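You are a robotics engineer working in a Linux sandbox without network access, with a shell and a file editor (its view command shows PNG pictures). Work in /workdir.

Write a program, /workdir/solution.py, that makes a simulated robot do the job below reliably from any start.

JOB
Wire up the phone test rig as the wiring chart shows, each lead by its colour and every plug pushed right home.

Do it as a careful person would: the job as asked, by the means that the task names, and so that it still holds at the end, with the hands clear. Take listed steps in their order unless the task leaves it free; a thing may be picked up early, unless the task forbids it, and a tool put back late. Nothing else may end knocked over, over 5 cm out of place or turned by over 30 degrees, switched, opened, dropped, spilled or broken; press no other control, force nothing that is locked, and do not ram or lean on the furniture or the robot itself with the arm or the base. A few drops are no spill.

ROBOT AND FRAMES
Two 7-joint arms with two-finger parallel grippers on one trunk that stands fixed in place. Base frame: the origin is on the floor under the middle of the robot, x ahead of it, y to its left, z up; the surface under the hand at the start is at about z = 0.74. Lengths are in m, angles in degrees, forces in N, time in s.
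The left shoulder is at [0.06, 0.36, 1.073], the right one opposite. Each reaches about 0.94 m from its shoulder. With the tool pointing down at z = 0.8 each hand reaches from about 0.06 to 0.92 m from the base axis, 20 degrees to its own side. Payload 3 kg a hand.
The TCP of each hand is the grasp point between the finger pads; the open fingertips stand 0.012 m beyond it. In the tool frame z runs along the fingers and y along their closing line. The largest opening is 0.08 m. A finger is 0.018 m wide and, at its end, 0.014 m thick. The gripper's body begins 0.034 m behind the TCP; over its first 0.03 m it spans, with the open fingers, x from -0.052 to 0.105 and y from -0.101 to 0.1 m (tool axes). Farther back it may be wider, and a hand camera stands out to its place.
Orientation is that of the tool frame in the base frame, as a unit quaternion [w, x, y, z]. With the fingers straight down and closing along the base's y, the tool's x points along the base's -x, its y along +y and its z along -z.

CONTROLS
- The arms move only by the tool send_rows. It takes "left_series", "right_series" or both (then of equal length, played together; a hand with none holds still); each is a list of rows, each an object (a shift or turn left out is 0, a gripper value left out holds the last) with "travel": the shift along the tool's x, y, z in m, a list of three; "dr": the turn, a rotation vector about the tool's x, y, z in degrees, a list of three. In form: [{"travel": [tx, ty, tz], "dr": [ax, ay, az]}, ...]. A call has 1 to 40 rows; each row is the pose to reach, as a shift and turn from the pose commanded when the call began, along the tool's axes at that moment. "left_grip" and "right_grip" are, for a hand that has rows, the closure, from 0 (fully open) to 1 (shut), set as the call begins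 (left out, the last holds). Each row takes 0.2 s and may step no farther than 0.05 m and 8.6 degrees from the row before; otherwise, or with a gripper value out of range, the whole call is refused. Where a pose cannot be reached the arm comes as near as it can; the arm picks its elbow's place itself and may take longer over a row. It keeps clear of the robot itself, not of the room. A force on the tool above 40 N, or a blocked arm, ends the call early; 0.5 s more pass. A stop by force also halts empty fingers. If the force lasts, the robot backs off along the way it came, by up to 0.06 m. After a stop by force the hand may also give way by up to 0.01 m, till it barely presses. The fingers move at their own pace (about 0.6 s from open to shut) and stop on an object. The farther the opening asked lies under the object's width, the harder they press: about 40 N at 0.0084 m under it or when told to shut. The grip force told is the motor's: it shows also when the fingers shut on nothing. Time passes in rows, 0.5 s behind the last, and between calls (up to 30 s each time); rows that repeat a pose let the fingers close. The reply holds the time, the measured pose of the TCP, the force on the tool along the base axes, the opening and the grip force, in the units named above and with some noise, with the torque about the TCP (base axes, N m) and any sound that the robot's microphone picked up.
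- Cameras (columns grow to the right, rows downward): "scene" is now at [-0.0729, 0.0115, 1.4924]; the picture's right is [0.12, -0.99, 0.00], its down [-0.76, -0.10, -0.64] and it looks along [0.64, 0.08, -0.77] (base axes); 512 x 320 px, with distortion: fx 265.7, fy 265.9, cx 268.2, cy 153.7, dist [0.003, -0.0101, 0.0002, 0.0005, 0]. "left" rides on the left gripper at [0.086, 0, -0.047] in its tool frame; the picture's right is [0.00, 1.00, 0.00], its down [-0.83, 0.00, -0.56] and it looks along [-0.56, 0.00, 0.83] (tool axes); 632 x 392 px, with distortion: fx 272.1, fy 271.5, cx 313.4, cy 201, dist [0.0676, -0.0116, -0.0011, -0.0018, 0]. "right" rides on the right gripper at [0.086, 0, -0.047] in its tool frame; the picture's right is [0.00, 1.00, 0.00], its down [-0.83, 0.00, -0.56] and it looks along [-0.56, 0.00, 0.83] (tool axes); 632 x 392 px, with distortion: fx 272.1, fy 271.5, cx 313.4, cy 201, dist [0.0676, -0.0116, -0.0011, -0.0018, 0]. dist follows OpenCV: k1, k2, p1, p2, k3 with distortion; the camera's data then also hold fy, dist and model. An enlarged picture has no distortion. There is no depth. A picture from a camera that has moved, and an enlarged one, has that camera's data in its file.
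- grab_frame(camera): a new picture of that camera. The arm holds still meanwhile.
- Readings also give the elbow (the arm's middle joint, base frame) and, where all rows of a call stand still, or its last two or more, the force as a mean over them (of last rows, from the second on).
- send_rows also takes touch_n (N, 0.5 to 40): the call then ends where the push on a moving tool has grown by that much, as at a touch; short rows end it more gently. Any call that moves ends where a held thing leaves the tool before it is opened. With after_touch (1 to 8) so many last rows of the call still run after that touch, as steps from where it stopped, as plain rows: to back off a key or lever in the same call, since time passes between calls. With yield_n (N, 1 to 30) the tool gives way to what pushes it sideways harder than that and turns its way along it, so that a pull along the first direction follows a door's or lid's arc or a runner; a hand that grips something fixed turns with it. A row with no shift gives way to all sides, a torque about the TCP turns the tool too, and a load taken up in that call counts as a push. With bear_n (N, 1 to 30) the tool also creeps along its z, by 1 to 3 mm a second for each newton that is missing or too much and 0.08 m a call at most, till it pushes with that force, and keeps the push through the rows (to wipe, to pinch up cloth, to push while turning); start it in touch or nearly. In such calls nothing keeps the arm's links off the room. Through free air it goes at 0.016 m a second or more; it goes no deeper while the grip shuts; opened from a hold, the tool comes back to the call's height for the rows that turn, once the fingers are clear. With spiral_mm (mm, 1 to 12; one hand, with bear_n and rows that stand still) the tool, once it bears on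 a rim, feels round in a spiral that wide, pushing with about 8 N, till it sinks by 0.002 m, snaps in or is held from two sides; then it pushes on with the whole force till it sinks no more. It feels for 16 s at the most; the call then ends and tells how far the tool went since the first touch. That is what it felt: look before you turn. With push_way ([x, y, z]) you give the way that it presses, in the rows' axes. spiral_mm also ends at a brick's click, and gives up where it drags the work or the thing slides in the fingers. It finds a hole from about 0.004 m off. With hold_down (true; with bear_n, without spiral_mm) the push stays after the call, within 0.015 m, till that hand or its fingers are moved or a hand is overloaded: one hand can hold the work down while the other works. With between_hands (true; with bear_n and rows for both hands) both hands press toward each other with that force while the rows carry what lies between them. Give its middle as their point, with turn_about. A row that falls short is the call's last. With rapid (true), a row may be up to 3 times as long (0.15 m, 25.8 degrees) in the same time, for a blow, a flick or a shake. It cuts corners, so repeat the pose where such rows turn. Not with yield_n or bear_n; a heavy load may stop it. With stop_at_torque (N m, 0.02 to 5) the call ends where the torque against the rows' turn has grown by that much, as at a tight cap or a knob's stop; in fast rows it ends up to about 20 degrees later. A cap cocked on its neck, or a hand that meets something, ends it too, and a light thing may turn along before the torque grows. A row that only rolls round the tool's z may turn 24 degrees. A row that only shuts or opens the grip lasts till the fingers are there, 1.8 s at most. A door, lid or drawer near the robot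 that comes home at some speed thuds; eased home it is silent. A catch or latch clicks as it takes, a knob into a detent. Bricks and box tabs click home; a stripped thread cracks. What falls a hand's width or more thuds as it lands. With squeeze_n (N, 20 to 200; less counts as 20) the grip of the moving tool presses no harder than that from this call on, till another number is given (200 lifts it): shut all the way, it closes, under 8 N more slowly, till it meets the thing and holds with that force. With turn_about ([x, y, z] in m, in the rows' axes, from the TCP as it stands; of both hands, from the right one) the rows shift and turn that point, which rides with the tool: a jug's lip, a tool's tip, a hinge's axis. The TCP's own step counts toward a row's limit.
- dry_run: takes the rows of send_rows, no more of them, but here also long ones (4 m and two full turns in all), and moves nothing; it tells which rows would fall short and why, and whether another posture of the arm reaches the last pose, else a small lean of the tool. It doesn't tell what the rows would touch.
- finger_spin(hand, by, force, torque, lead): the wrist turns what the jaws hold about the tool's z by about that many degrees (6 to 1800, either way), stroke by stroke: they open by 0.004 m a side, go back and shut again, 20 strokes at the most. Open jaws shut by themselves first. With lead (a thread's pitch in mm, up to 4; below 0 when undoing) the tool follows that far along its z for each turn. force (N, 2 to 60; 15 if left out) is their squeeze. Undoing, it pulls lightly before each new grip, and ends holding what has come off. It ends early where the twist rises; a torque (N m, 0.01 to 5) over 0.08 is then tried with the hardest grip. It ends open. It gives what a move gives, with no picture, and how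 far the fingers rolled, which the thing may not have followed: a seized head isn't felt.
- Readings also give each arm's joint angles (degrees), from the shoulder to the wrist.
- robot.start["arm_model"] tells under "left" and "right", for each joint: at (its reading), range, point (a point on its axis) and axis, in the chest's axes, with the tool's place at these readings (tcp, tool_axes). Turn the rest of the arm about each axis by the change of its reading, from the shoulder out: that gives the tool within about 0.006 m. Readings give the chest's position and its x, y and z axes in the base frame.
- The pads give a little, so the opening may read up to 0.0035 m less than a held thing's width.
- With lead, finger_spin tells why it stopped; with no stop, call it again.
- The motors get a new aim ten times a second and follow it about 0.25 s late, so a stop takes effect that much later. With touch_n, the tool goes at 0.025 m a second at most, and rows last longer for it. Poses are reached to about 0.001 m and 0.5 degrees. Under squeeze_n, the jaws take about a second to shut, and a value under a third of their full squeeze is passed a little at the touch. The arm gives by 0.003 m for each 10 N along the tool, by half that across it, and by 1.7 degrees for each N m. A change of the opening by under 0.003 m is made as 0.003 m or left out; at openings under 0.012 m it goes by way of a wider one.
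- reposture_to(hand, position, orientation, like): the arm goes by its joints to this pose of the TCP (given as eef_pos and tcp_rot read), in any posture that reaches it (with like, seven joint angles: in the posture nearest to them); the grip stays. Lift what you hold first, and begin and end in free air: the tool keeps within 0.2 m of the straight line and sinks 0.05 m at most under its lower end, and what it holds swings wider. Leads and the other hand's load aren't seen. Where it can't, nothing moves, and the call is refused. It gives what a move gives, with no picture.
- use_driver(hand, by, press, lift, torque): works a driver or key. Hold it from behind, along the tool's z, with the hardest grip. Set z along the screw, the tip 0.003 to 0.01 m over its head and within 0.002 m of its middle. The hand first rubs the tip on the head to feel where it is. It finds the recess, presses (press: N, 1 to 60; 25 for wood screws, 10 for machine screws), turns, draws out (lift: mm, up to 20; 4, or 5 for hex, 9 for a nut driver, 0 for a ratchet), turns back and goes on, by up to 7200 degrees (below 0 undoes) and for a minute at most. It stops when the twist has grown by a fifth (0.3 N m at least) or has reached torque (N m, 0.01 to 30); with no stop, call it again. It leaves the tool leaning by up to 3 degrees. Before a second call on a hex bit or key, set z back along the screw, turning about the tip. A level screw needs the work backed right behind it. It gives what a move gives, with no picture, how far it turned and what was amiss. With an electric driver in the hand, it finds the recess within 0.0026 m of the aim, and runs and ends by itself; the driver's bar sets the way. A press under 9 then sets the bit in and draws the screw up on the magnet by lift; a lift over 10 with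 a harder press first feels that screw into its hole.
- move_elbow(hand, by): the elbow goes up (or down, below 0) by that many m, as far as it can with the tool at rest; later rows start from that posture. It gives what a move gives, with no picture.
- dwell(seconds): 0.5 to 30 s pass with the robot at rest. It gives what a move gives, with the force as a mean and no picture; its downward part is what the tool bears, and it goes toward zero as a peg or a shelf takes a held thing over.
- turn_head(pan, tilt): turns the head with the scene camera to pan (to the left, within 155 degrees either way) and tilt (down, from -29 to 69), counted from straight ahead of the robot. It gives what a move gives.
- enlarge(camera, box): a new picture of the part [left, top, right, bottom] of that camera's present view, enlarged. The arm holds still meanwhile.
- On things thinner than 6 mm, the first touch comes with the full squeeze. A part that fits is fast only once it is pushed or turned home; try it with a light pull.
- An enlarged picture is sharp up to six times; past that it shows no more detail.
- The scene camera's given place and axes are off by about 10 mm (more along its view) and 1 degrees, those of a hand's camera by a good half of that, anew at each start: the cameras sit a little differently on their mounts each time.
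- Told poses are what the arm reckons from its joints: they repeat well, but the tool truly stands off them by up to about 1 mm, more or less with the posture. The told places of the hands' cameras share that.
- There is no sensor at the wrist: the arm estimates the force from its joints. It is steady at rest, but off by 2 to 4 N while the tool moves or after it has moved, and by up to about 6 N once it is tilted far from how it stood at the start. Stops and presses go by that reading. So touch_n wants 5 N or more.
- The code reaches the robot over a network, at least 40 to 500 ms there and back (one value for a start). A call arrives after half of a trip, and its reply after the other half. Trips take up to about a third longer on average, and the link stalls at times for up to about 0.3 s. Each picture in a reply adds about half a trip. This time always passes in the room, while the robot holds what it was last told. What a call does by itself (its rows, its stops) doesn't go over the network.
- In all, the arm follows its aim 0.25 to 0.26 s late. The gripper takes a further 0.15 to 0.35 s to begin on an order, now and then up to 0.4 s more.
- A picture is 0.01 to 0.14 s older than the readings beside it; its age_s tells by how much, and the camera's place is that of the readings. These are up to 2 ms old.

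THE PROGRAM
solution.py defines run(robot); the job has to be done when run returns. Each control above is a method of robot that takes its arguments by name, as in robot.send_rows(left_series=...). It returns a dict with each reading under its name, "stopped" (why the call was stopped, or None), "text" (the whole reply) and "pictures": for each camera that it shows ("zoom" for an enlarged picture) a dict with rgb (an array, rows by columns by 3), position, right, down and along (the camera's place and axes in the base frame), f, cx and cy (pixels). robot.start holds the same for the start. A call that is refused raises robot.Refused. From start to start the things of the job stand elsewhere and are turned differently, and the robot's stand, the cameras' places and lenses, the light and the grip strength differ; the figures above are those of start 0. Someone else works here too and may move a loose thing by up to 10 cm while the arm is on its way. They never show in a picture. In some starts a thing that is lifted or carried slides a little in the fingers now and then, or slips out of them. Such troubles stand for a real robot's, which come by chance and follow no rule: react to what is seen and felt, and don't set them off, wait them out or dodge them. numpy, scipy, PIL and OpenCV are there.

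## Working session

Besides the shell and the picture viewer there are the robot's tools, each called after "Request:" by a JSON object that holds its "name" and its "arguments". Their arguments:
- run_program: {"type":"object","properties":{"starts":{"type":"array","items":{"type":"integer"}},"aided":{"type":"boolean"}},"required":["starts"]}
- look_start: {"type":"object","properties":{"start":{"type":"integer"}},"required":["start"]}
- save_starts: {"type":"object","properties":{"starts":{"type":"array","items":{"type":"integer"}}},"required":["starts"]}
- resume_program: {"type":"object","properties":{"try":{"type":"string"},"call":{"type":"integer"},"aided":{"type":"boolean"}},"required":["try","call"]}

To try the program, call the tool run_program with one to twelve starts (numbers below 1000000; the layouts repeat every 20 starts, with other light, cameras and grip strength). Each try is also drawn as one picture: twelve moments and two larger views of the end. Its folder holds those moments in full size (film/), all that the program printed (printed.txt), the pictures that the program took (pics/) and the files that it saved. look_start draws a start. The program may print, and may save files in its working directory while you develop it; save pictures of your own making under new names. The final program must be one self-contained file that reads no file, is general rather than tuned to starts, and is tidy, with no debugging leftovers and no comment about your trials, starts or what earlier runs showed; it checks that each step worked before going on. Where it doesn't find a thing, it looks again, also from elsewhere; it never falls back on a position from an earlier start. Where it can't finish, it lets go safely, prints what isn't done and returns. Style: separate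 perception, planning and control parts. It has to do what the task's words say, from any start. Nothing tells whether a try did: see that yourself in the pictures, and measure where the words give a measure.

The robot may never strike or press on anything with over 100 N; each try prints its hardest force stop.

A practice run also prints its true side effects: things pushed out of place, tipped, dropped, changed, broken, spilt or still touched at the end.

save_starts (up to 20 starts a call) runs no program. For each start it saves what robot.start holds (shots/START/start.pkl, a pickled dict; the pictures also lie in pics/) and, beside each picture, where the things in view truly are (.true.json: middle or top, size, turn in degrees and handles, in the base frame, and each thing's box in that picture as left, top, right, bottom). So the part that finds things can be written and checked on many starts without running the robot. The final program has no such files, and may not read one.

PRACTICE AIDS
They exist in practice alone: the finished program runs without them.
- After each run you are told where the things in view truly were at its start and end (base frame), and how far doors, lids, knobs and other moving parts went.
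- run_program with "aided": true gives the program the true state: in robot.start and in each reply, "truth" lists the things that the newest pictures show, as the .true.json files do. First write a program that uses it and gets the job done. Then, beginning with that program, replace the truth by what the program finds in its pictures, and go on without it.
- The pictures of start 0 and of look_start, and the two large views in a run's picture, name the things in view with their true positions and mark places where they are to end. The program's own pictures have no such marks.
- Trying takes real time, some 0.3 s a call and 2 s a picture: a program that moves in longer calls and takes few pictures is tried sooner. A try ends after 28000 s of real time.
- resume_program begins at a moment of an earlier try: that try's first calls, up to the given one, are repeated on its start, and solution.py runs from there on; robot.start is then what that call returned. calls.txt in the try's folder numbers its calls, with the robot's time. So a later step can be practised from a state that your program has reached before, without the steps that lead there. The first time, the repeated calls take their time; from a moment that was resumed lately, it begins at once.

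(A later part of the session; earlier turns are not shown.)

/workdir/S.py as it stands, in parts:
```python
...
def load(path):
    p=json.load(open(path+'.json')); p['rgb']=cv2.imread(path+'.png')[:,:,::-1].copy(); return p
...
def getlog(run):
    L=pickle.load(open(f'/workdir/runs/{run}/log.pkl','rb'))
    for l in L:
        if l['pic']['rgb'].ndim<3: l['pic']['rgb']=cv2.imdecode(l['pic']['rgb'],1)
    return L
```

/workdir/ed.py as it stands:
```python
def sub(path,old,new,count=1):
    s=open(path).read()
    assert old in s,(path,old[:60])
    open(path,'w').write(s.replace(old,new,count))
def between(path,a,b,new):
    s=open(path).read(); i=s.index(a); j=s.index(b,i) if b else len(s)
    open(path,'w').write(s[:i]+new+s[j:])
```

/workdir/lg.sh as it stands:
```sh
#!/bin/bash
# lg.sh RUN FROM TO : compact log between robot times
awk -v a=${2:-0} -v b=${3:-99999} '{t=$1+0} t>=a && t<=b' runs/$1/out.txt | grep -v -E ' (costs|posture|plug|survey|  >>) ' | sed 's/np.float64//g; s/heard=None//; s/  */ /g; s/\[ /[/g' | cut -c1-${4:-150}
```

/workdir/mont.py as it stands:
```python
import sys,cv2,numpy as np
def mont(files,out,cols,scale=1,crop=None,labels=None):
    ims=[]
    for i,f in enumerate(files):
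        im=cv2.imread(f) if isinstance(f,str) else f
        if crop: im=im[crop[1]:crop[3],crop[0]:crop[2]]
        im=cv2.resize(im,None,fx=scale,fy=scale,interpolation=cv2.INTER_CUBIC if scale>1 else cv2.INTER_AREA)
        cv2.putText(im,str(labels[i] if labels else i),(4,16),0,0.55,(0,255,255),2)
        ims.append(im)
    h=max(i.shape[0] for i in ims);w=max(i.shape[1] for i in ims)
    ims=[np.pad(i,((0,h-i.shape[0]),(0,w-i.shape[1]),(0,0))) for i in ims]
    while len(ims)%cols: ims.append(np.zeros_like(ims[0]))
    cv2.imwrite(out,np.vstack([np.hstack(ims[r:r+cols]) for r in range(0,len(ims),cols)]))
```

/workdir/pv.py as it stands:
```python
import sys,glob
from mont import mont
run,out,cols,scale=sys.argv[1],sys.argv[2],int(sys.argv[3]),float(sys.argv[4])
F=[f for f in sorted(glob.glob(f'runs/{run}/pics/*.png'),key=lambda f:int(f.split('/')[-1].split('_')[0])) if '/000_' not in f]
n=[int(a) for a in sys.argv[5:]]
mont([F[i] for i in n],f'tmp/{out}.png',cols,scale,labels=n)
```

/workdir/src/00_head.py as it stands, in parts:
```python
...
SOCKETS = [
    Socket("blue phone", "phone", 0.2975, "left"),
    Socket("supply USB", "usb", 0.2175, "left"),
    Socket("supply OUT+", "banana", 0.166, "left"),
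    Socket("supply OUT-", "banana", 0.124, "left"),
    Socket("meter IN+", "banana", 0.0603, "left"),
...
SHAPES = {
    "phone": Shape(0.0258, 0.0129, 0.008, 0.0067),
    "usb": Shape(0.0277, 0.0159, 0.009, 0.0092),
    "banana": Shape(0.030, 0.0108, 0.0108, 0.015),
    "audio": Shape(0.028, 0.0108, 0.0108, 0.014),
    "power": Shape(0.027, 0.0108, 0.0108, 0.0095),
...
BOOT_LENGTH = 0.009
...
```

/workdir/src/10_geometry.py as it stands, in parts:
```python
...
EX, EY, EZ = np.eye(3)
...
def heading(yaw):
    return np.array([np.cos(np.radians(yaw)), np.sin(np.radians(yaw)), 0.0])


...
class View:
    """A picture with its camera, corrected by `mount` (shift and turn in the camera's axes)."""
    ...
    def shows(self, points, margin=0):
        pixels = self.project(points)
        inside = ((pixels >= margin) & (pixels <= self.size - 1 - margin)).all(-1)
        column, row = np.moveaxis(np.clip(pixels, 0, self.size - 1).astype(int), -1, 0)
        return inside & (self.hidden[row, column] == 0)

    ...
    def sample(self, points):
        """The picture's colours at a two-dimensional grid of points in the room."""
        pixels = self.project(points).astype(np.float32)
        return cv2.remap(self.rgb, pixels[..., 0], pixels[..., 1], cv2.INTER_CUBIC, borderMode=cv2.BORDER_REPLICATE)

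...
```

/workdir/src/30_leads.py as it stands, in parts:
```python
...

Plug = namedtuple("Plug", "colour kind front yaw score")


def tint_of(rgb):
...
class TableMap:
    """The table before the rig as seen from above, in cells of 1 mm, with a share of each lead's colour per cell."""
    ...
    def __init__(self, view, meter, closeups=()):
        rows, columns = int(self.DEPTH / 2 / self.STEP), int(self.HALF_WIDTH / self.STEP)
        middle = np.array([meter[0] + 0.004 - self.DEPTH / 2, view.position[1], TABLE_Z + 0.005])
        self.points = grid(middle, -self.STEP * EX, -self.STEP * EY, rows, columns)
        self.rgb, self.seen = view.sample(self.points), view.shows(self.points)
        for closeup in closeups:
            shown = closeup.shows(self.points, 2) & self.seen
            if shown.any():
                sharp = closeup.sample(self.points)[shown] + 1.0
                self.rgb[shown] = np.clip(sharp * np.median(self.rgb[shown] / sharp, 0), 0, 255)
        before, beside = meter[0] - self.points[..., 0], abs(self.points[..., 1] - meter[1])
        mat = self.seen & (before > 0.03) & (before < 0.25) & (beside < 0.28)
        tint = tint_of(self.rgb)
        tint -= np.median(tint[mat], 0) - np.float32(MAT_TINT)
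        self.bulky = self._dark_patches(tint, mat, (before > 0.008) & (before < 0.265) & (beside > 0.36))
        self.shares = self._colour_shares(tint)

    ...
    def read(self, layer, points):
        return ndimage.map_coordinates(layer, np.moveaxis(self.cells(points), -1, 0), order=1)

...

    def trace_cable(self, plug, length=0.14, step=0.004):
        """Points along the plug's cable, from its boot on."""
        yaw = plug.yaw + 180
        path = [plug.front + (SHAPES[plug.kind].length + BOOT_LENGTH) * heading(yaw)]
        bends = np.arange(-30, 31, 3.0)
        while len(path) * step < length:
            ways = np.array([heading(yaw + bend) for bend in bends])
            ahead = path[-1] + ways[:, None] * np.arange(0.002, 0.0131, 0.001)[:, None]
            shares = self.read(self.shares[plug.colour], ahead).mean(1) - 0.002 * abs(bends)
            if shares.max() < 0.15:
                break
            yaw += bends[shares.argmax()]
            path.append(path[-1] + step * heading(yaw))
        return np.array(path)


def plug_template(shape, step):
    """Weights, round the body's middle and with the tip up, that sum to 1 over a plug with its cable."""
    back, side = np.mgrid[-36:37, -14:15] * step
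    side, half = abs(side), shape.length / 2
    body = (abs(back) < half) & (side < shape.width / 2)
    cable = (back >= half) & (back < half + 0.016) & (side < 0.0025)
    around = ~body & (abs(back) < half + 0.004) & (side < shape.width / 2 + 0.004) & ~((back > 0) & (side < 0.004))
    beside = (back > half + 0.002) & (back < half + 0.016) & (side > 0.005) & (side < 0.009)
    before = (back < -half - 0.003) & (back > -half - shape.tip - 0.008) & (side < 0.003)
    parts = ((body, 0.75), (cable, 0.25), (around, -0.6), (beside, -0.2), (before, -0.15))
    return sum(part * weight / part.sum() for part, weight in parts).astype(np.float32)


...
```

View /workdir/tmp/a.png

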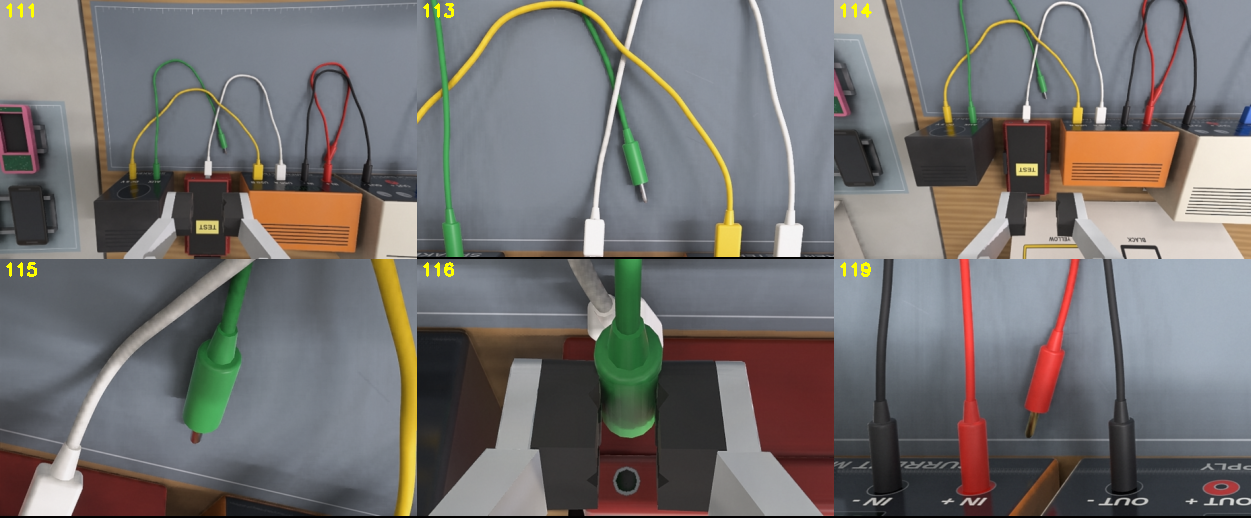

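```bash
cd /workdir && ./lg.sh 014_start5 880 921 130 | grep -v probe; python3 pv.py 014_start5 a 3 0.66 256 260 262 263 264 265; echo; python3 ps.py 014_start8 | cut -c1-230 | sed -n '8,22p'; echo; python3 ps.py 014_start4 | cut -c1-200 | grep -E ' k[01] '
```

```text
882s c642 p259 seat colour=green kind=audio shift=[-9. 0.6] q=0.08409
884s c646 p262 close d=[-0.6548 -0.7388 0. ] yaw=-1.625 q=0.8725
884s c647 p263 STEP k=10 shift=None grasp=((-8.646), (28.0), (0.023), (0.011), (0.026), (43.0), (67.4))
887s c649 p264 hover d=[2.3 0.6 0. ] yaw=0.5077 q=0.7168
891s c651 p264 gripped gap=0.0095 force=[1.7 -0.6 -2.1] err=[-0.414 -0.0883 0.3857]
898s c654 p265 hold shift=[3.7 -0. 1. ] q=0.6458 up=1.239 pitch=-1.75 edge=0.858
898s c654 p265 socket score=0.7955 shift=[0. 0.2207 -0.1293]
907s c661 p265 push at=[-2. 0.1 -0.6] push=10.1 f=[-10.1 0.2 0. ] heard=snap
914s c665 p265 MISHAP what=the right hand fell short (stopped in row 8 (right hand): the force on the tool passed its limit at 56 
920s c668 p265 MISHAP what=the right hand fell short (stopped in row 3 (right hand): the force on the tool passed its limit at 50 

454s c249 p95 k11 y-15 l28 w11 cl0 |p97 h(-1,0,0) q0.8 pi0 !!479s yellow plug sits badly in the fingers
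492s c268 p103 k11 y-12 l28 w11 cl0 |p105 h(-1,0,0) q0.7 pi0 P-4.9:9 RG -0.2:14*
541s c295 p109 k7 y2 l28 w16 cl19 !!552s right hand fell short (stopped in row 8 (right hand): th at 40 N
564s c308 p115 k7 y2 l28 w16 cl19 !!572s right hand fell short (out of reach) !!580s right hand fell short (out of reach)
590s c323 p121 k7 SHIFT y-17 l12 w4 cl0
626s c342 p130 k5 SHIFT y4 l0 w11 cl68 !!647s left hand fell short (stopped in row 9 (left hand): the 
659s c359 p137 k5 SHIFT y6 l0 w11 cl67
685s c373 p144 k5 SHIFT y-0 l0 w11 cl0
710s c387 p151 k5 y-1 l16 w11 cl0 |p153 h(1,1,-1) q0.7 pi1 P-5.1:9 -3.1:18 -0.7:17 0.9:18*
762s c415 p158 k3 y33 l28 w11 cl1 |p160 h(2,0,-1) q0.7 pi1 P-4.4:9 -3.0:18 0.2:18*
811s c441 p164 k0 SHIFT y16 l12 w4 cl0
839s c453 p168 k0 y10 l16 w13 cl0 |p170 h(-0,0,-0) q0.8 pi1 P-4.8:9 -4.7:18 -4.7:23 -4.6:28 RG !!873s blue plug slipped out of the fingers !!884s blue plug is no longer where it was !!894s blue plug is no longer where it was
914s c500 p186 k7 y8 l28 w16 cl12 |p188 h(0,-0,0) q0.8 pi0 P-5.0:8 -3.0:18 0.5:17* !!968s blue plug is no longer where it was !!979s blue plug is no longer where it was !!990s blue plug is no longer where it was !!1001s blue plug 
1012s c560 p210 k0 SHIFT y-8 l12 w13 cl0 !!1016s blue plug is no longer where it was !!1027s blue plug is no longer where it was !!1038s blue plug is no longer where it was
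1049s c587 p224 k0 SHIFT y-9 l12 w13 cl0 !!1054s blue plug is no longer where it was

289s c221 p90 k1 y1 l24 w16 cl0 |p92 h(2,0,-0) q0.8 pi0 P-4.6:10 0.1:12*
321s c245 p98 k0 y17 l28 w13 cl0 |p100 h(3,0,0) q0.7 pi1 P-4.2:8 -4.1:17 -4.0:26 RG !!346s blue plug slipped out of the fingers
425s c325 p122 k0 SHIFT y2 l12 w4 cl0
442s c337 p127 k0 SHIFT y26 l12 w4 cl0
459s c349 p132 k0 y9 l16 w13 cl0 |p134 h(1,0,1) q0.8 pi16 !!475s blue plug sits badly in the fingers
483s c367 p139 k0 y11 l16 w13 cl0 |p141 h(0,0,0) q0.8 pi15 !!499s blue plug sits badly in the fingers
726s c540 p204 k0 SHIFT y13 l0 w13 cl0
744s c553 p210 k0 y13 l16 w13 cl0 |p212 h(1,0,0) q0.8 pi16 !!761s blue plug sits badly in the fingers
768s c571 p217 k0 y16 l16 w13 cl0 |p219 h(2,0,-2) q0.8 pi13 !!785s blue plug sits badly in the fingers
792s c589 p224 k0 SHIFT y18 l0 w13 cl0
809s c602 p230 k0 y15 l16 w13 cl0 |p232 h(1,0,0) q0.8 pi15 !!826s blue plug sits badly in the fingers
834s c620 p237 k0 y16 l16 w13 cl0 |p239 h(1,0,0) q0.8 pi15 !!850s blue plug sits badly in the fingers
858s c638 p244 k0 SHIFT y18 l0 w13 cl0
875s c651 p250 k0 y12 l16 w13 cl0 |p252 h(1,0,1) q0.8 pi16 !!892s blue plug sits badly in the fingers
900s c669 p257 k0 y15 l16 w13 cl0 |p259 h(1,0,-0) q0.8 pi12 P-4.9:9 RG !!922s blue plug slipped out of the fingers
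929s c692 p264 k0 SHIFT y-7 l12 w13 cl0
949s c705 p270 k0 y12 l16 w13 cl0 |p272 h(1,0,-0) q0.8 pi16 !!966s blue plug sits badly in the fingers
973s c723 p277 k0 y14 l16 w13 cl0 |p279 h(0,0,0) q0.8 pi13 !!990s blue plug sits badly in the fingers
997s c741 p284 k0 SHIFT y15 l0 w13 cl0
1015s c754 p290 k0 y13 l16 w13 cl0 |p292 h(0,0,0) q0.8 pi16 !!1033s blue plug sits badly in the fingers
1040s c772 p297 k0 y15 l16 w13 cl0 |p299 h(0,0,0) q0.8 pi16 !!1057s blue plug sits badly in the fingers
1064s c790 p304 k0 SHIFT y16 l0 w13 cl0
1082s c803 p310 k0 y11 l16 w13 cl0 |p312 h(1,0,0) q0.8 pi12 P-4.7:12 RG !!1104s blue plug slipped out of the fingers
1112s c826 p317 k0 y-2 l16 w13 cl0 |p319 h(-1,0,-0) q0.8 pi12 !!1125s left hand fell short (stopped in row 3 (left hand): the 
1131s c839 p321 k0 again RG -1.8:10*
```

View /workdir/tmp/a.png

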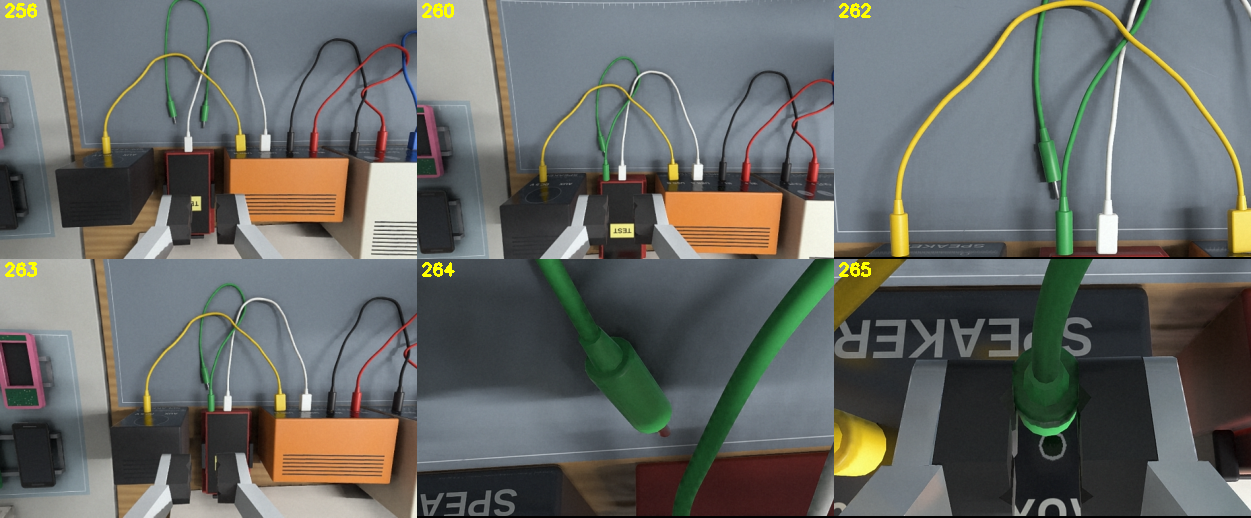

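```bash
cd /workdir && ./lg.sh 014_start4 321 347 130; ./lg.sh 014_start8 839 874 130; python3 pv.py 014_start4 a 3 0.66 99 100 101 132 133 134;  python3 pv.py 014_start8 b 3 0.66 169 170 171 108 109 110; python3 -c "
import cv2,numpy as np
cv2.imwrite('tmp/a.png',np.vstack([cv2.imread('tmp/a.png'),cv2.imread('tmp/b.png')]))"; cat hv.py
```

```text
321s c244 p97 close d=[-0.3431 0.228 0. ] yaw=0.2585 q=0.8412
321s c245 p98 STEP k=0 shift=None grasp=((17.031), (28.0), (0.023), (0.013), (0.022), (0.0), (8.4))
325s c248 p99 hover d=[0.48 -0.0615 0. ] yaw=-0.07385 q=0.8805
329s c250 p99 gripped gap=0.012 force=[1.3 -2.7 0.2] err=[-0.358 0.2087 0.1857]
335s c253 p100 hold shift=[2.9 0.2 0.1] q=0.6847 up=0.2585 pitch=1 edge=0.6645
335s c253 p100 socket score=0 shift=[0. 0. 0.]
339s c256 p100 probe at=[-4.2 -0.1 -0.1] push=7.7 
340s c257 p100 push at=[-4.1 0. -0. ] push=16.9 f=[-16.9 1.5 1.3] 
341s c258 p100 push at=[-4. -0.1 0.2] push=26.4 f=[-26.4 2.7 0.5] 
346s c262 p100 regrip gap=0
839s c452 p167 close d=[0.4593 0.0002 0. ] yaw=-0.4154 q=0.8553
839s c453 p168 STEP k=0 shift=None grasp=((9.766), (16.0), (0.018), (0.013), (0.022), (0.0), (4.8))
844s c455 p169 hover d=[-0.3631 0.2031 0. ] yaw=0.02769 q=0.8601
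849s c457 p169 gripped gap=0.012 force=[0.1 0. 0.4] err=[-0.6713 0.7153 -0.1469]
856s c460 p170 hold shift=[-0.11 0.2 -0.2708] q=0.8 up=-0.2903 pitch=0.75 edge=0.7773
856s c460 p170 socket score=0.6061 shift=[0. 1.1468 0.4135]
862s c463 p170 probe at=[-4.8 0.2 0.3] push=8.6 
863s c464 p170 push at=[-4.7 0.2 0.4] push=17.6 f=[-17.6 2.5 3.1] 
865s c465 p170 push at=[-4.7 0.2 0.5] push=22.8 f=[-22.8 2.3 1.8] 
866s c466 p170 push at=[-4.6 0.2 0.5] push=28.3 f=[-28.3 1.3 1.9] 
873s c470 p170 regrip gap=0
from S import *
import sys,glob
def replay(l,draw=True):
    v=View(l['pic'],l['mount']); tool=Pose(*l['pose']); h0=Hold(*l['hold'])
    tr=[t for t in l['truth'] if 'plug' in t['name']]
    t=min(tr,key=lambda t:np.linalg.norm(np.array(t['centre'])-tool.place(h0.front))) if tr else None
    if t is not None and np.linalg.norm(np.array(t['centre'])-tool.place(h0.front))>0.035: t=None
    k=int(np.argmin(abs(l['sockets'][:,1]-tool.position[1]))); kind=SOCKETS[k].kind
    c='blue blue red black red black white yellow white green green yellow'.split()[k]
    DBG.clear(); h=measure_hold(v,tool,c,kind,h0); im=v.rgb[:,:,::-1].copy(); s=None
    if h:
        F=held_frame(tool,h); draw_pts(im,v,F.place(body_points(SHAPES[kind])))
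        v.hide(*[tool.place(box_points(*b)) for b in finger_boxes(l['gap'],0.0008)],F.place(body_points(SHAPES[kind])*[1,1.1,1.1]))
        s=find_socket(v,l['sockets'][k],kind,0.003,whole=False)
        for p,col in ((l['sockets'][k],(255,0,0)),(s,(0,0,255))):
            if p is not None: cv2.drawMarker(im,tuple(int(a) for a in v.project(p)),col,0,14,1)
    return k,c,kind,h,t,s,im,tool
if __name__=='__main__':
    L=getlog(sys.argv[1]); ims=[]
    for n in map(int,sys.argv[2:]):
        k,c,kind,h,t,s,im,tool=replay(L[n]); ims.append(im)
        sh=SHAPES[kind]
        print(n,k,c,{a:np.round(b,2) for a,b in DBG['hold'].items()},DBG.get('socket'))
        if h: F=held_frame(tool,h); print('   est centre',F.place([(sh.tip-sh.length-0.009)/2,0,0]),'pitch',np.degrees(np.arcsin(F.rotation[2,0])).round(1),'truth',t and (t['centre'],t['yaw'],t['tilt'],t['foot_top_z']))
    while len(ims)%2: ims.append(0*ims[0])
    cv2.imwrite('tmp/a.png',np.vstack([np.hstack(ims[i:i+2]) for i in range(0,len(ims),2)]))
```

View /workdir/tmp/a.png

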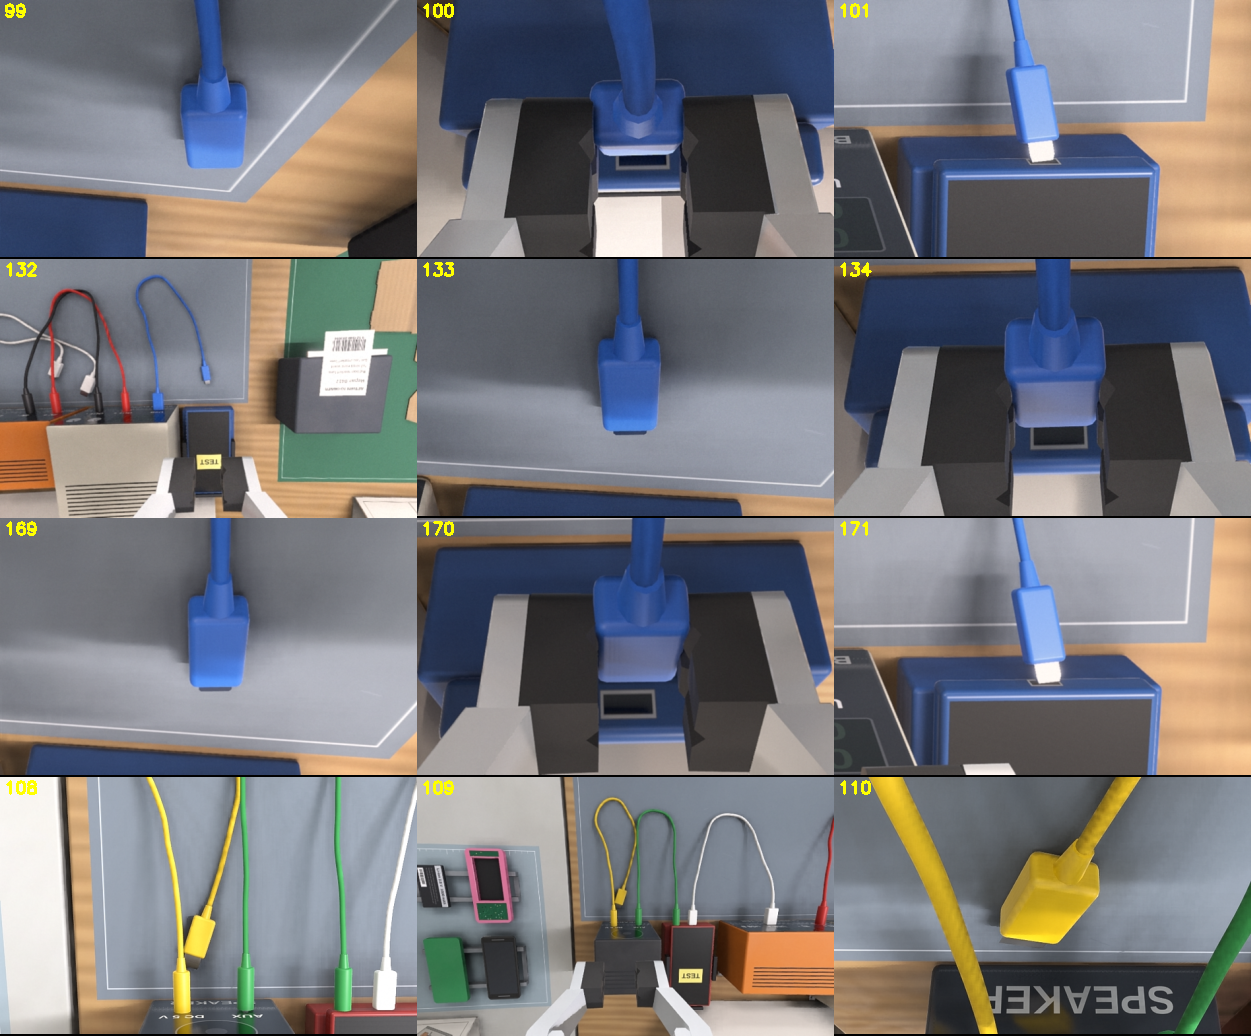

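```bash
cd /workdir && python3 hv.py 014_start8 170; cp tmp/a.png tmp/b.png; python3 hv.py 014_start4 100 134 141 259; python3 -c "
import cv2,numpy as np
b=cv2.imread('tmp/b.png'); a=cv2.imread('tmp/a.png'); b[:,632:]=a[:392,:632]
cv2.imwrite('tmp/a.png',np.vstack([b,np.hstack([a[:392,632:],a[392:,632:]])]))"; grep ' cal ' runs/014_start8/out.txt runs/014_start4/out.txt | cut -c1-260; grep -h 'socket score' runs/014_start8/out.txt | cut -c1-90 | head -12; cat S.py
```

```text
170 0 blue {'shift': array([-0.11,  0.2 , -0.27]), 'q': np.float64(0.8), 'up': np.float64(-0.29), 'pitch': np.float64(0.75), 'edge': np.float32(0.78)} {'score': 0.6060665845870972, 'shift': array([0.    , 1.1468, 0.4135])}
   est centre [0.5647 0.2608 0.7744] pitch 0.6 truth ([0.564, 0.261, 0.775], -90.0, 90, [0.77, 0.779])
100 0 blue {'shift': array([2.89, 0.21, 0.1 ]), 'q': np.float64(0.68), 'up': np.float64(0.26), 'pitch': np.float64(1.0), 'edge': np.float32(0.66)} {'score': 0.0, 'shift': array([0., 0., 0.])}
   est centre [0.6169 0.3106 0.7729] pitch 0.9 truth ([0.615, 0.31, 0.773], -90.0, 90, [0.769, 0.777])
134 0 blue {'shift': array([0.64, 0.36, 0.5 ]), 'q': np.float64(0.78), 'up': np.float64(0.61), 'pitch': np.float64(15.5), 'edge': np.float32(0.78)} {'score': 0.4049344062805176, 'shift': array([0.    , 1.2626, 0.0144])}
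   est centre [0.6167 0.3109 0.7796] pitch 15.7 truth ([0.616, 0.31, 0.776], -90.0, 90, [0.772, 0.781])
141 0 blue {'shift': array([0.49, 0.02, 0.1 ]), 'q': np.float64(0.79), 'up': np.float64(0.19), 'pitch': np.float64(15.25), 'edge': np.float32(0.77)} {'score': 0.4396200180053711, 'shift': array([ 0.    , -0.6995, -0.2832])}
   est centre [0.6156 0.3104 0.7796] pitch 15.1 truth ([0.615, 0.31, 0.777], -90.0, 90, [0.772, 0.781])
259 0 blue {'shift': array([ 0.92,  0.33, -0.18]), 'q': np.float64(0.79), 'up': np.float64(-0.03), 'pitch': np.float64(11.75), 'edge': np.float32(0.58)} {'score': 0.44402769207954407, 'shift': array([ 0.    , -2.3468, -0.5628])}
   est centre [0.6159 0.31   0.7783] pitch 11.7 truth ([0.615, 0.31, 0.776], -90.0, 90, [0.772, 0.78])
runs/014_start8/out.txt:30s c16 p6 cal mount=[ 0.0017  0.0033 -0.0072 -0.0101  0.0166  0.005 ] n=33 med=0.1539 worst=0.4043 ends=[ 0.6042  0.2593  0.7759  0.6046 -0.0161  0.7761  0.605  -0.3207  0.7765]
runs/014_start8/out.txt:71s c37 p18 cal mount=[-0.0041 -0.      0.0037  0.0042  0.0028  0.0073] n=28 med=0.1772 worst=0.3546 ends=[ 0.6037  0.2595  0.7799  0.6045 -0.0161  0.7764  0.6052 -0.3209  0.7766]
runs/014_start4/out.txt:23s c16 p6 cal mount=[-0.0005 -0.0011 -0.0068 -0.0083  0.0076  0.0058] n=32 med=0.2051 worst=0.3399 ends=[ 0.656   0.3085  0.7765  0.6556  0.0331  0.7765  0.6551 -0.2716  0.7764]
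runs/014_start4/out.txt:53s c37 p18 cal mount=[ 0.0016  0.0003  0.0078 -0.0113  0.0037  0.0168] n=28 med=0.1729 worst=0.4586 ends=[ 0.6547  0.3104  0.781   0.655   0.0349  0.776   0.6553 -0.2699  0.7752]
109s c55 p29 socket score=0.7777 shift=[0.     0.7764 0.0003]
156s c82 p39 socket score=0.6037 shift=[ 0.      0.3176 -0.1621]
201s c109 p48 socket score=0.626 shift=[ 0.      0.0778 -0.5915]
264s c144 p63 socket score=0.8694 shift=[ 0.      0.1749 -0.4748]
327s c177 p73 socket score=0.8334 shift=[ 0.      0.4132 -0.4367]
377s c204 p82 socket score=0.8539 shift=[ 0.      0.1633 -0.1612]
420s c227 p90 socket score=0.7612 shift=[ 0.      0.4059 -0.1206]
509s c275 p105 socket score=0.8677 shift=[ 0.      0.2081 -0.3385]
733s c395 p153 socket score=0.5661 shift=[ 0.     -0.2422 -0.76  ]
784s c423 p160 socket score=0.5574 shift=[ 0.      0.3769 -0.5027]
856s c460 p170 socket score=0.6061 shift=[0.     1.1468 0.4135]
937s c508 p188 socket score=0.7567 shift=[ 0.      0.1856 -0.105 ]
import glob as _g, json, pickle, time
DBG={}
def DEBUG(**k): DBG.update(k)
for _f in sorted(_g.glob('/workdir/src/*.py')): exec(compile(open(_f).read(),_f,'exec'))
from mont import mont
np.set_printoptions(precision=4,suppress=True,linewidth=200)
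def load(path):
    p=json.load(open(path+'.json')); p['rgb']=cv2.imread(path+'.png')[:,:,::-1].copy(); return p
CAM_AXES=np.array([[0,1,0],[-0.828,0,-0.5607],[-0.5607,0,0.828]]).T
def toolframe(l,h):
    st=l['state']; q=st[h+'_tcp_rot']
    return np.array(st[h+'_eef_pos']),Rotation.from_quat([*q[1:],q[0]]).as_matrix()
def tri(obs):
    A=np.zeros((3,3));b=np.zeros(3)
    for v,uv in obs:
        d=unit(v.rays([uv])[0]); M=np.eye(3)-np.outer(d,d); A+=M;b+=M@v.position
    return np.linalg.solve(A,b)
def true_plug(t):
    c,k=t['name'].split()[:2]; s=SHAPES[k]; yaw=wrap(t['yaw']+90)
    return Plug(c,k,np.array(t['centre'])+heading(yaw)*((0.009+s.length+s.tip)/2-s.tip),yaw,1)
def draw_pts(im,v,pts,col=(0,255,0)):
    w,n=outline(v,pts)
    for p in v.project(w@pts): cv2.circle(im,(int(p[0]*8),int(p[1]*8)),6,col,-1,cv2.LINE_AA,3)
def plug_pts(p): return p.front+body_points(SHAPES[p.kind])@turn(np.radians(p.yaw)*EZ).T
KINDS={'blue':['phone','usb'],'red':['banana'],'black':['banana'],'white':['usb','phone'],'yellow':['usb','power'],'green':['audio']}
def DEBUG(tag,**k): DBG[tag]=k
def getlog(run):
    L=pickle.load(open(f'/workdir/runs/{run}/log.pkl','rb'))
    for l in L:
        if l['pic']['rgb'].ndim<3: l['pic']['rgb']=cv2.imdecode(l['pic']['rgb'],1)
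    return LTraceback (most recent call last):
  File "<string>", line 3, in <module>
    b=cv2.imread('tmp/b.png'); a=cv2.imread('tmp/a.png'); b[:,632:]=a[:392,:632]
                                                          ~^^^^^^^^
ValueError: could not broadcast input array from shape (392,632,3) into shape (389,632,3)
```

View /workdir/tmp/a.png

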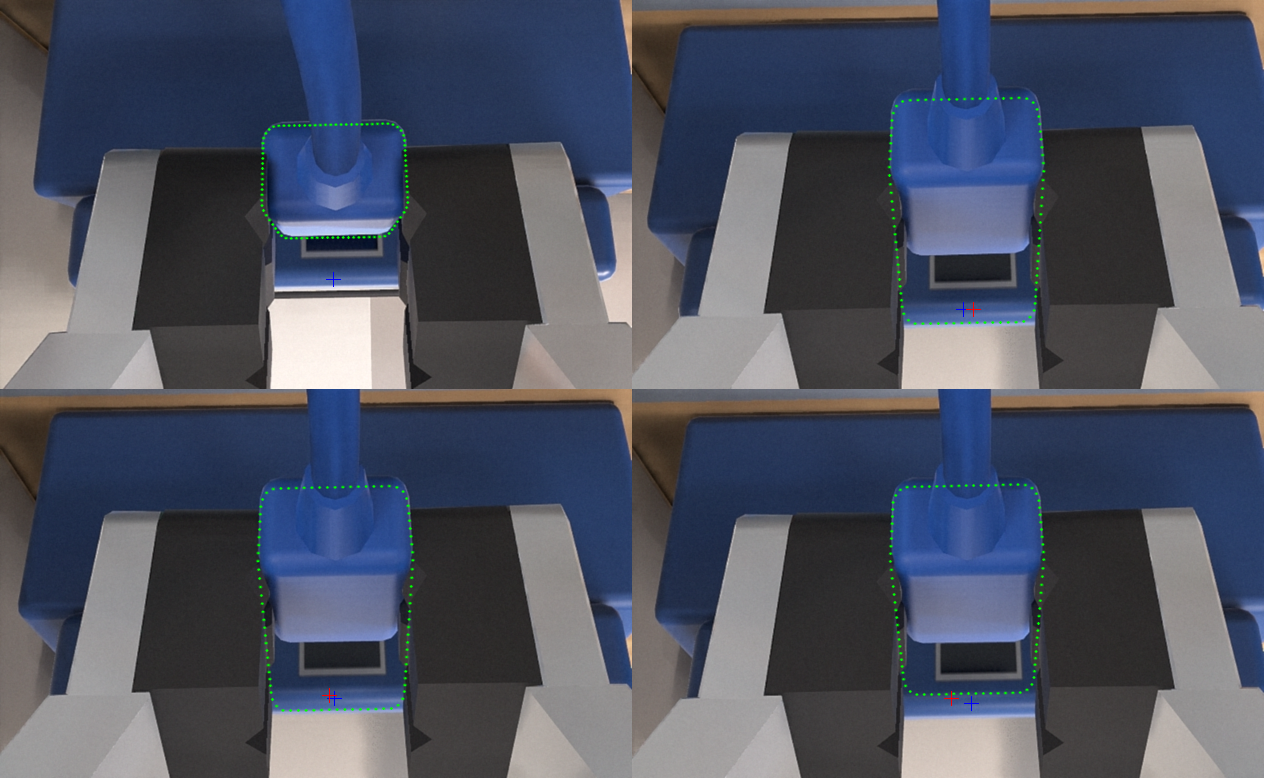

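```bash
cd /workdir && ls runs/014_start5/film | tail -5; cat > t23.py <<'EOF'
from S import *
import glob
D={'left':[],'right':[]}
for f in sorted(glob.glob('runs/01[04]_*/log.pkl')):
    L=pickle.load(open(f,'rb')); got={}
    for l in L:
        if l.get('sockets') is not None: got[l['cam']]=l['sockets']
    for side,S in got.items():
        off=np.array([s.offset for s in SOCKETS]); ks=[k for k in range(12)]
        A=np.c_[np.ones(12),off]; d=S-np.c_[0*off,off,0*off]
        w=np.ones(12,bool)
        for _ in range(3):
            c=np.linalg.lstsq(A[w],d[w],rcond=None)[0]; r=d-A@c; w=np.linalg.norm(r,axis=1)<max(0.001,np.sort(np.linalg.norm(r,axis=1))[-2]+1e-6)
        D[side].append(r*1000)
np.set_printoptions(precision=2)
for side in D:
    a=np.array(D[side]); print(side,len(a)); print(np.median(a,0).T); print('sd',(1.48*np.median(abs(a-np.median(a,0)),0)).max(1))
EOF
python3 t23.py
```

```text
07_454s.png
08_625s.png
09_777s.png
10_914s.png
11_1020s.png
left 11
[[-0.13 -0.07  0.15  0.11  0.04  0.02 -0.12 -0.04 -0.   -0.   -0.   -0.  ]
 [ 0.42 -0.05 -0.29 -0.13 -0.06 -0.04  0.07  0.01  0.02  0.02  0.03  0.04]
 [ 0.06 -0.05 -0.04 -0.02  0.12  0.09 -0.07 -0.07 -0.   -0.   -0.   -0.  ]]
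sd [0.11 0.11 0.07 0.09 0.05 0.12 0.07 0.11 0.03 0.04 0.05 0.06]
right 11
[[ 0.    0.    0.   -0.    0.    0.09 -0.12 -0.   -0.06  0.02 -0.    0.01]
 [-0.02 -0.02 -0.01 -0.01 -0.01 -0.12  0.09  0.15  0.08 -0.1  -0.1   0.03]
 [ 0.03  0.02  0.02  0.01  0.01 -0.06 -0.04 -0.02 -0.02 -0.02  0.02  0.05]]
sd [0.04 0.03 0.03 0.02 0.01 0.17 0.16 0.07 0.03 0.03 0.04 0.12]
```

```bash
cd /workdir && python3 -c "
import cv2,numpy as np,glob
a=cv2.imread('runs/014_start5/film/10_914s.png'); b=cv2.imread('runs/014_start5/film/11_1020s.png'); print(a.shape)
h,w=a.shape[:2]
c=lambda x: cv2.resize(x[int(h*.1):int(h*.65),int(w*.45):int(w*.9)],None,fx=640/(w*.45),fy=640/(w*.45),interpolation=cv2.INTER_CUBIC)
cv2.imwrite('tmp/a.png',np.hstack([c(a),c(b)]))"; sed -n 660,667p runs/014_start5/calls.txt; ls runs/014_start5
```

```text
(400, 640, 3)
660 905.6 s send_rows
661 906.6 s send_rows
662 907.3 s send_rows
663 909.3 s send_rows
664 910.7 s send_rows
665 913.8 s send_rows
666 916.2 s send_rows
667 918.4 s send_rows
calls.txt
film
film.png
log.pkl
out.txt
pics
printed.txt
solution.py
```

View /workdir/tmp/a.png

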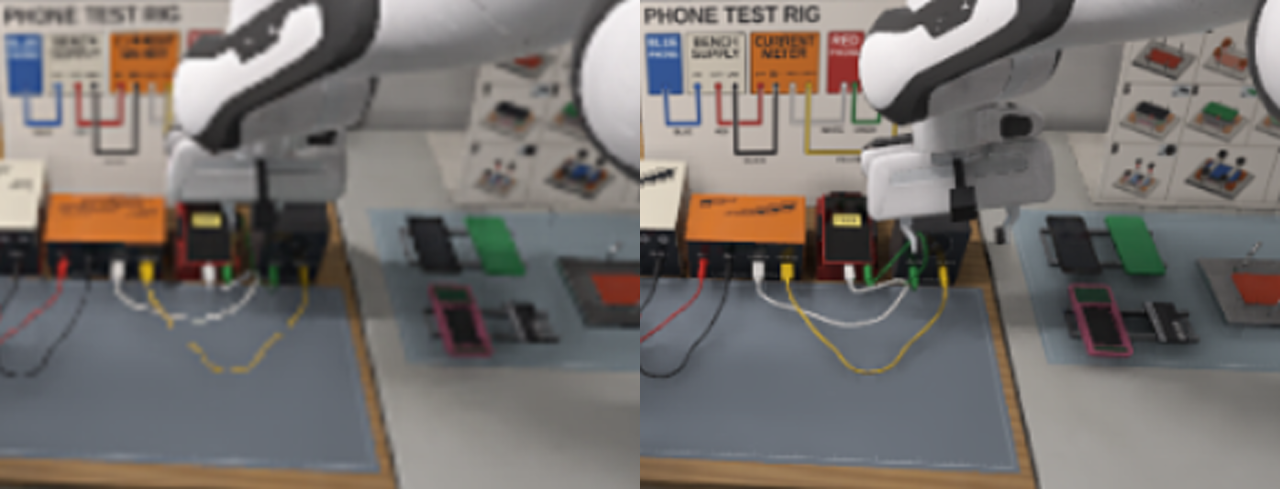

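```bash
cd /workdir && python3 - <<'EOF'
from ed import *
sub('src/30_leads.py','''        self.rgb, self.seen = view.sample(self.points), view.shows(self.points)
''','''        self.camera, self.rgb, self.seen = view.position, view.sample(self.points), view.shows(self.points)
''')
between('src/30_leads.py','    def trace_cable(','def plug_template','''    def _trace(self, colour, start, yaw, length):
        """Points along a cable, from a point on it and in about that direction."""
        path, bends = [start], np.arange(-30, 31, 3.0)
        while len(path) * TRACE_STEP < length:
            ways = np.array([heading(yaw + bend) for bend in bends])
            ahead = path[-1] + ways[:, None] * np.arange(0.002, 0.0131, 0.001)[:, None]
            shares = self.read(self.shares[colour], ahead).mean(1) - 0.002 * abs(bends)
            if shares.max() < 0.15:
                break
            yaw += bends[shares.argmax()]
            path.append(path[-1] + TRACE_STEP * heading(yaw))
        return np.array(path)

    def trace_cable(self, plug, length=0.14):
        """Points along a loose plug's cable, from its boot on."""
        boot = plug.front - (SHAPES[plug.kind].length + BOOT_LENGTH) * heading(plug.yaw)
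        return self._trace(plug.colour, boot, plug.yaw + 180, length)

    def _at_height(self, points, heights):
        """The points at these heights that the camera sees in line with the given ones."""
        rays = np.asarray(points) - self.camera
        return self.camera + rays * ((heights - self.camera[2]) / rays[..., 2])[..., None]


''')
sub('src/30_leads.py','Plug = namedtuple("Plug", "colour kind front yaw score")\n','Plug = namedtuple("Plug", "colour kind front yaw score")\nTRACE_STEP = 0.004\n')
EOF
cat > t24.py <<'EOF'
from S import *
COL='blue blue red black red black white yellow white green green yellow'.split()
rows=[]
for run in ('014_start0','014_start7','014_start1'):
    L=getlog(run); T=[n for n,l in enumerate(L) if l['tag']=='table_view']
    for a,b in zip(T,T[1:]):
        A,B=L[a],L[b]
        if A['cam']!=B['cam'] or B['t']-A['t']>6 or B['t']>540: continue
        va,vb=View(A['pic'],A['mount']),View(B['pic'],B['mount'])
        if abs(va.position[1]-vb.position[1])<0.07: continue
        S=A['sockets']; meter=S.mean(0)-np.mean([s.offset for s in SOCKETS])*EY
        ta,tb=TableMap(va,meter),TableMap(vb,meter)
        for k in range(12):
            if not any('plug' in t['name'] and np.linalg.norm(np.array(t['centre'])-S[k]+0.013*EX)<0.005 for t in A['truth']): continue
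            boot=S[k]-(SHAPES[SOCKETS[k].kind].length+0.009)*EX
            if not(va.shows(boot,20) and vb.shows(boot,20)): continue
            pa,pb=(t._trace(COL[k],t._at_height(boot,0.745),180,0.16) for t in (ta,tb))
            if min(len(pa),len(pb))<38: continue
            pb=np.array([np.interp(np.arange(0,len(pb)-1,.1),np.arange(len(pb)),pb[:,i]) for i in range(3)]).T
            hs=np.arange(0.735,0.80,0.001); row=[]
            for p in pa[::4][:9]:
                q=tb._at_height(ta._at_height(np.tile(p,(len(hs),1)),hs),np.full(len(hs),0.745))
                row.append(1000*(hs[np.linalg.norm(q[:,None]-pb,axis=-1).min(1).argmin()]-0.74))
            rows.append(row)
r=np.array(rows); print(len(r)); print(np.arange(9)*16); print(np.percentile(r,[15,50,85],axis=0).round())
EOF
python3 t24.py
```

```text
65
[  0  16  32  48  64  80  96 112 128]
[[35. 32. 30. 26. 22. 18. 13. 10.  7.]
 [36. 34. 32. 28. 25. 21. 18. 14. 10.]
 [36. 36. 33. 31. 27. 24. 20. 17. 12.]]
```

```bash
cd /workdir && grep -E ' (plug|STEP|close|MISHAP) ' runs/014_start1/out.txt | awk '{t=$1+0} t>=546 && t<=592' | sed 's/np.float64//g' | cut -c1-150; python3 pv.py 014_start1 a 3 0.66 136 143 145 146 152 153
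```

```text
548s c397 p141 MISHAP what=the plug for the red phone socket wasn't found
553s c403 p144 plug colour=white kind=phone at=[ 0.702 -0.112] yaw=14.75 q=0.7656 coarse=0.4687
556s c405 p145 close d=[-0.1215 -0.2944  0.    ] yaw=-4.754 q=0.6325
556s c406 p146 STEP k=8 shift=[ 0.5475 -0.0823  0.7537] grasp=((-19.253), (0.0), (0.107), (0.004), (0.013), (21.0), (70.0))
568s c412 p146 MISHAP what=the right hand fell short (stopped in row 4 (right hand): the force on the tool changed by as much as was asked; the comman
574s c417 p148 MISHAP what=the plug for the red phone socket wasn't found
579s c423 p151 plug colour=white kind=phone at=[ 0.6093 -0.5187] yaw=179.8 q=0.6055 coarse=0.7457
583s c425 p152 close d=[-0.  -2.5  0. ] yaw=-0.03692 q=0.7294
583s c426 p153 STEP k=8 shift=[ 0.6333 -0.3412  0.756 ] grasp=((-150.258), (12.0), (0.021), (0.013), (0.033), (117.0), (160.389))
590s c429 p154 MISHAP what=the white plug is no longer where it was
```

View /workdir/tmp/a.png

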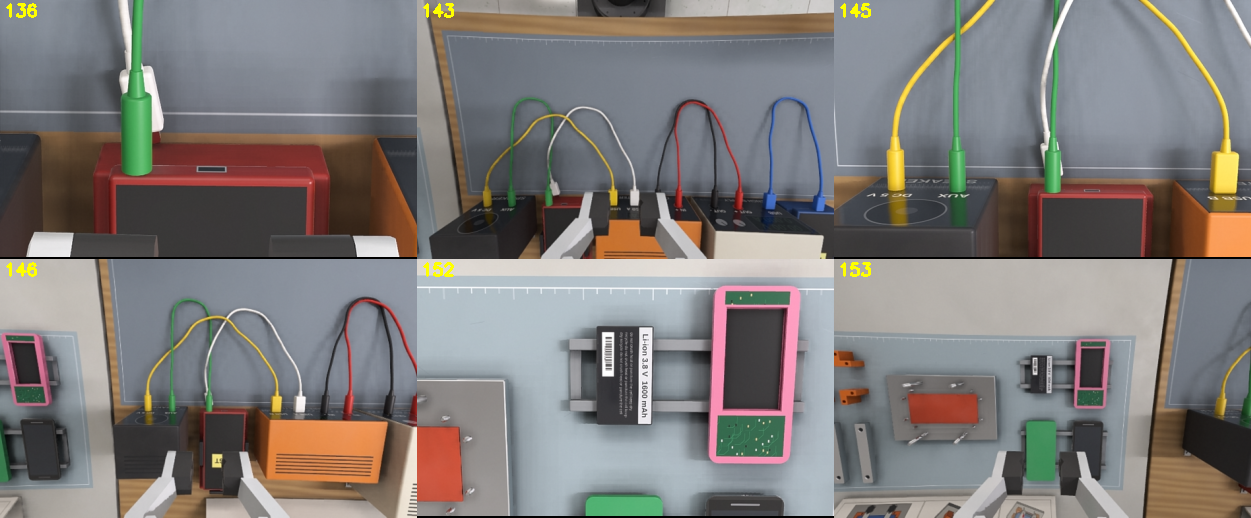

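```bash
cd /workdir && ./lg.sh 014_start8 541 592 130; awk '$2>=564 && $2<=590' runs/014_start8/calls.txt | tr '\n' ';'; python3 pv.py 014_start8 a 3 0.66 116 117 121 130 137 144
```

```text
541s c294 p108 close d=[-0.5388 -0.1029 0. ] yaw=-0.04615 q=0.8667
541s c295 p109 STEP k=7 shift=None grasp=((1.926), (28.0), (0.023), (0.016), (0.032), (19.0), (43.4))
547s c298 p110 hover d=[-0.08 0.3385 0. ] yaw=0.07385 q=0.8669
552s c299 p110 MISHAP what=the right hand fell short (stopped in row 8 (right hand): the force on the tool passed its limit at 40 
559s c303 p111 seat colour=yellow kind=usb shift=[-1.7 1.4] q=0.1237
564s c307 p114 close d=[-0.298 0.3866 0. ] yaw=0.1292 q=0.8673
564s c308 p115 STEP k=7 shift=None grasp=((1.991), (28.0), (0.023), (0.016), (0.032), (19.0), (43.4))
569s c310 p116 hover d=[-0.0615 -0.3877 0. ] yaw=-0.2215 q=0.8698
572s c311 p116 MISHAP what=the right hand fell short (out of reach)
580s c314 p116 MISHAP what=the right hand fell short (out of reach)
586s c318 p117 seat colour=yellow kind=usb shift=[-1.6 1.3] q=0.1247
590s c322 p120 close d=[-0.5721 0.2426 0. ] yaw=0.3323 q=0.8683
590s c323 p121 STEP k=7 shift=[0.5078 -0.2383 0.7553] grasp=((-17.056), (12.0), (0.047), (0.004), (0.013), (0.0), (28.6))
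306 564.0 s send_rows;307 564.5 s enlarge;308 565.3 s grab_frame;309 568.6 s send_rows;310 569.1 s enlarge;311 572.0 s send_rows;312 575.6 s send_rows;313 577.2 s send_rows;314 580.4 s send_rows;315 582.5 s send_rows;316 584.0 s send_rows;317 585.6 s send_rows;318 586.1 s enlarge;319 586.9 s grab_frame;320 587.9 s enlarge;
```

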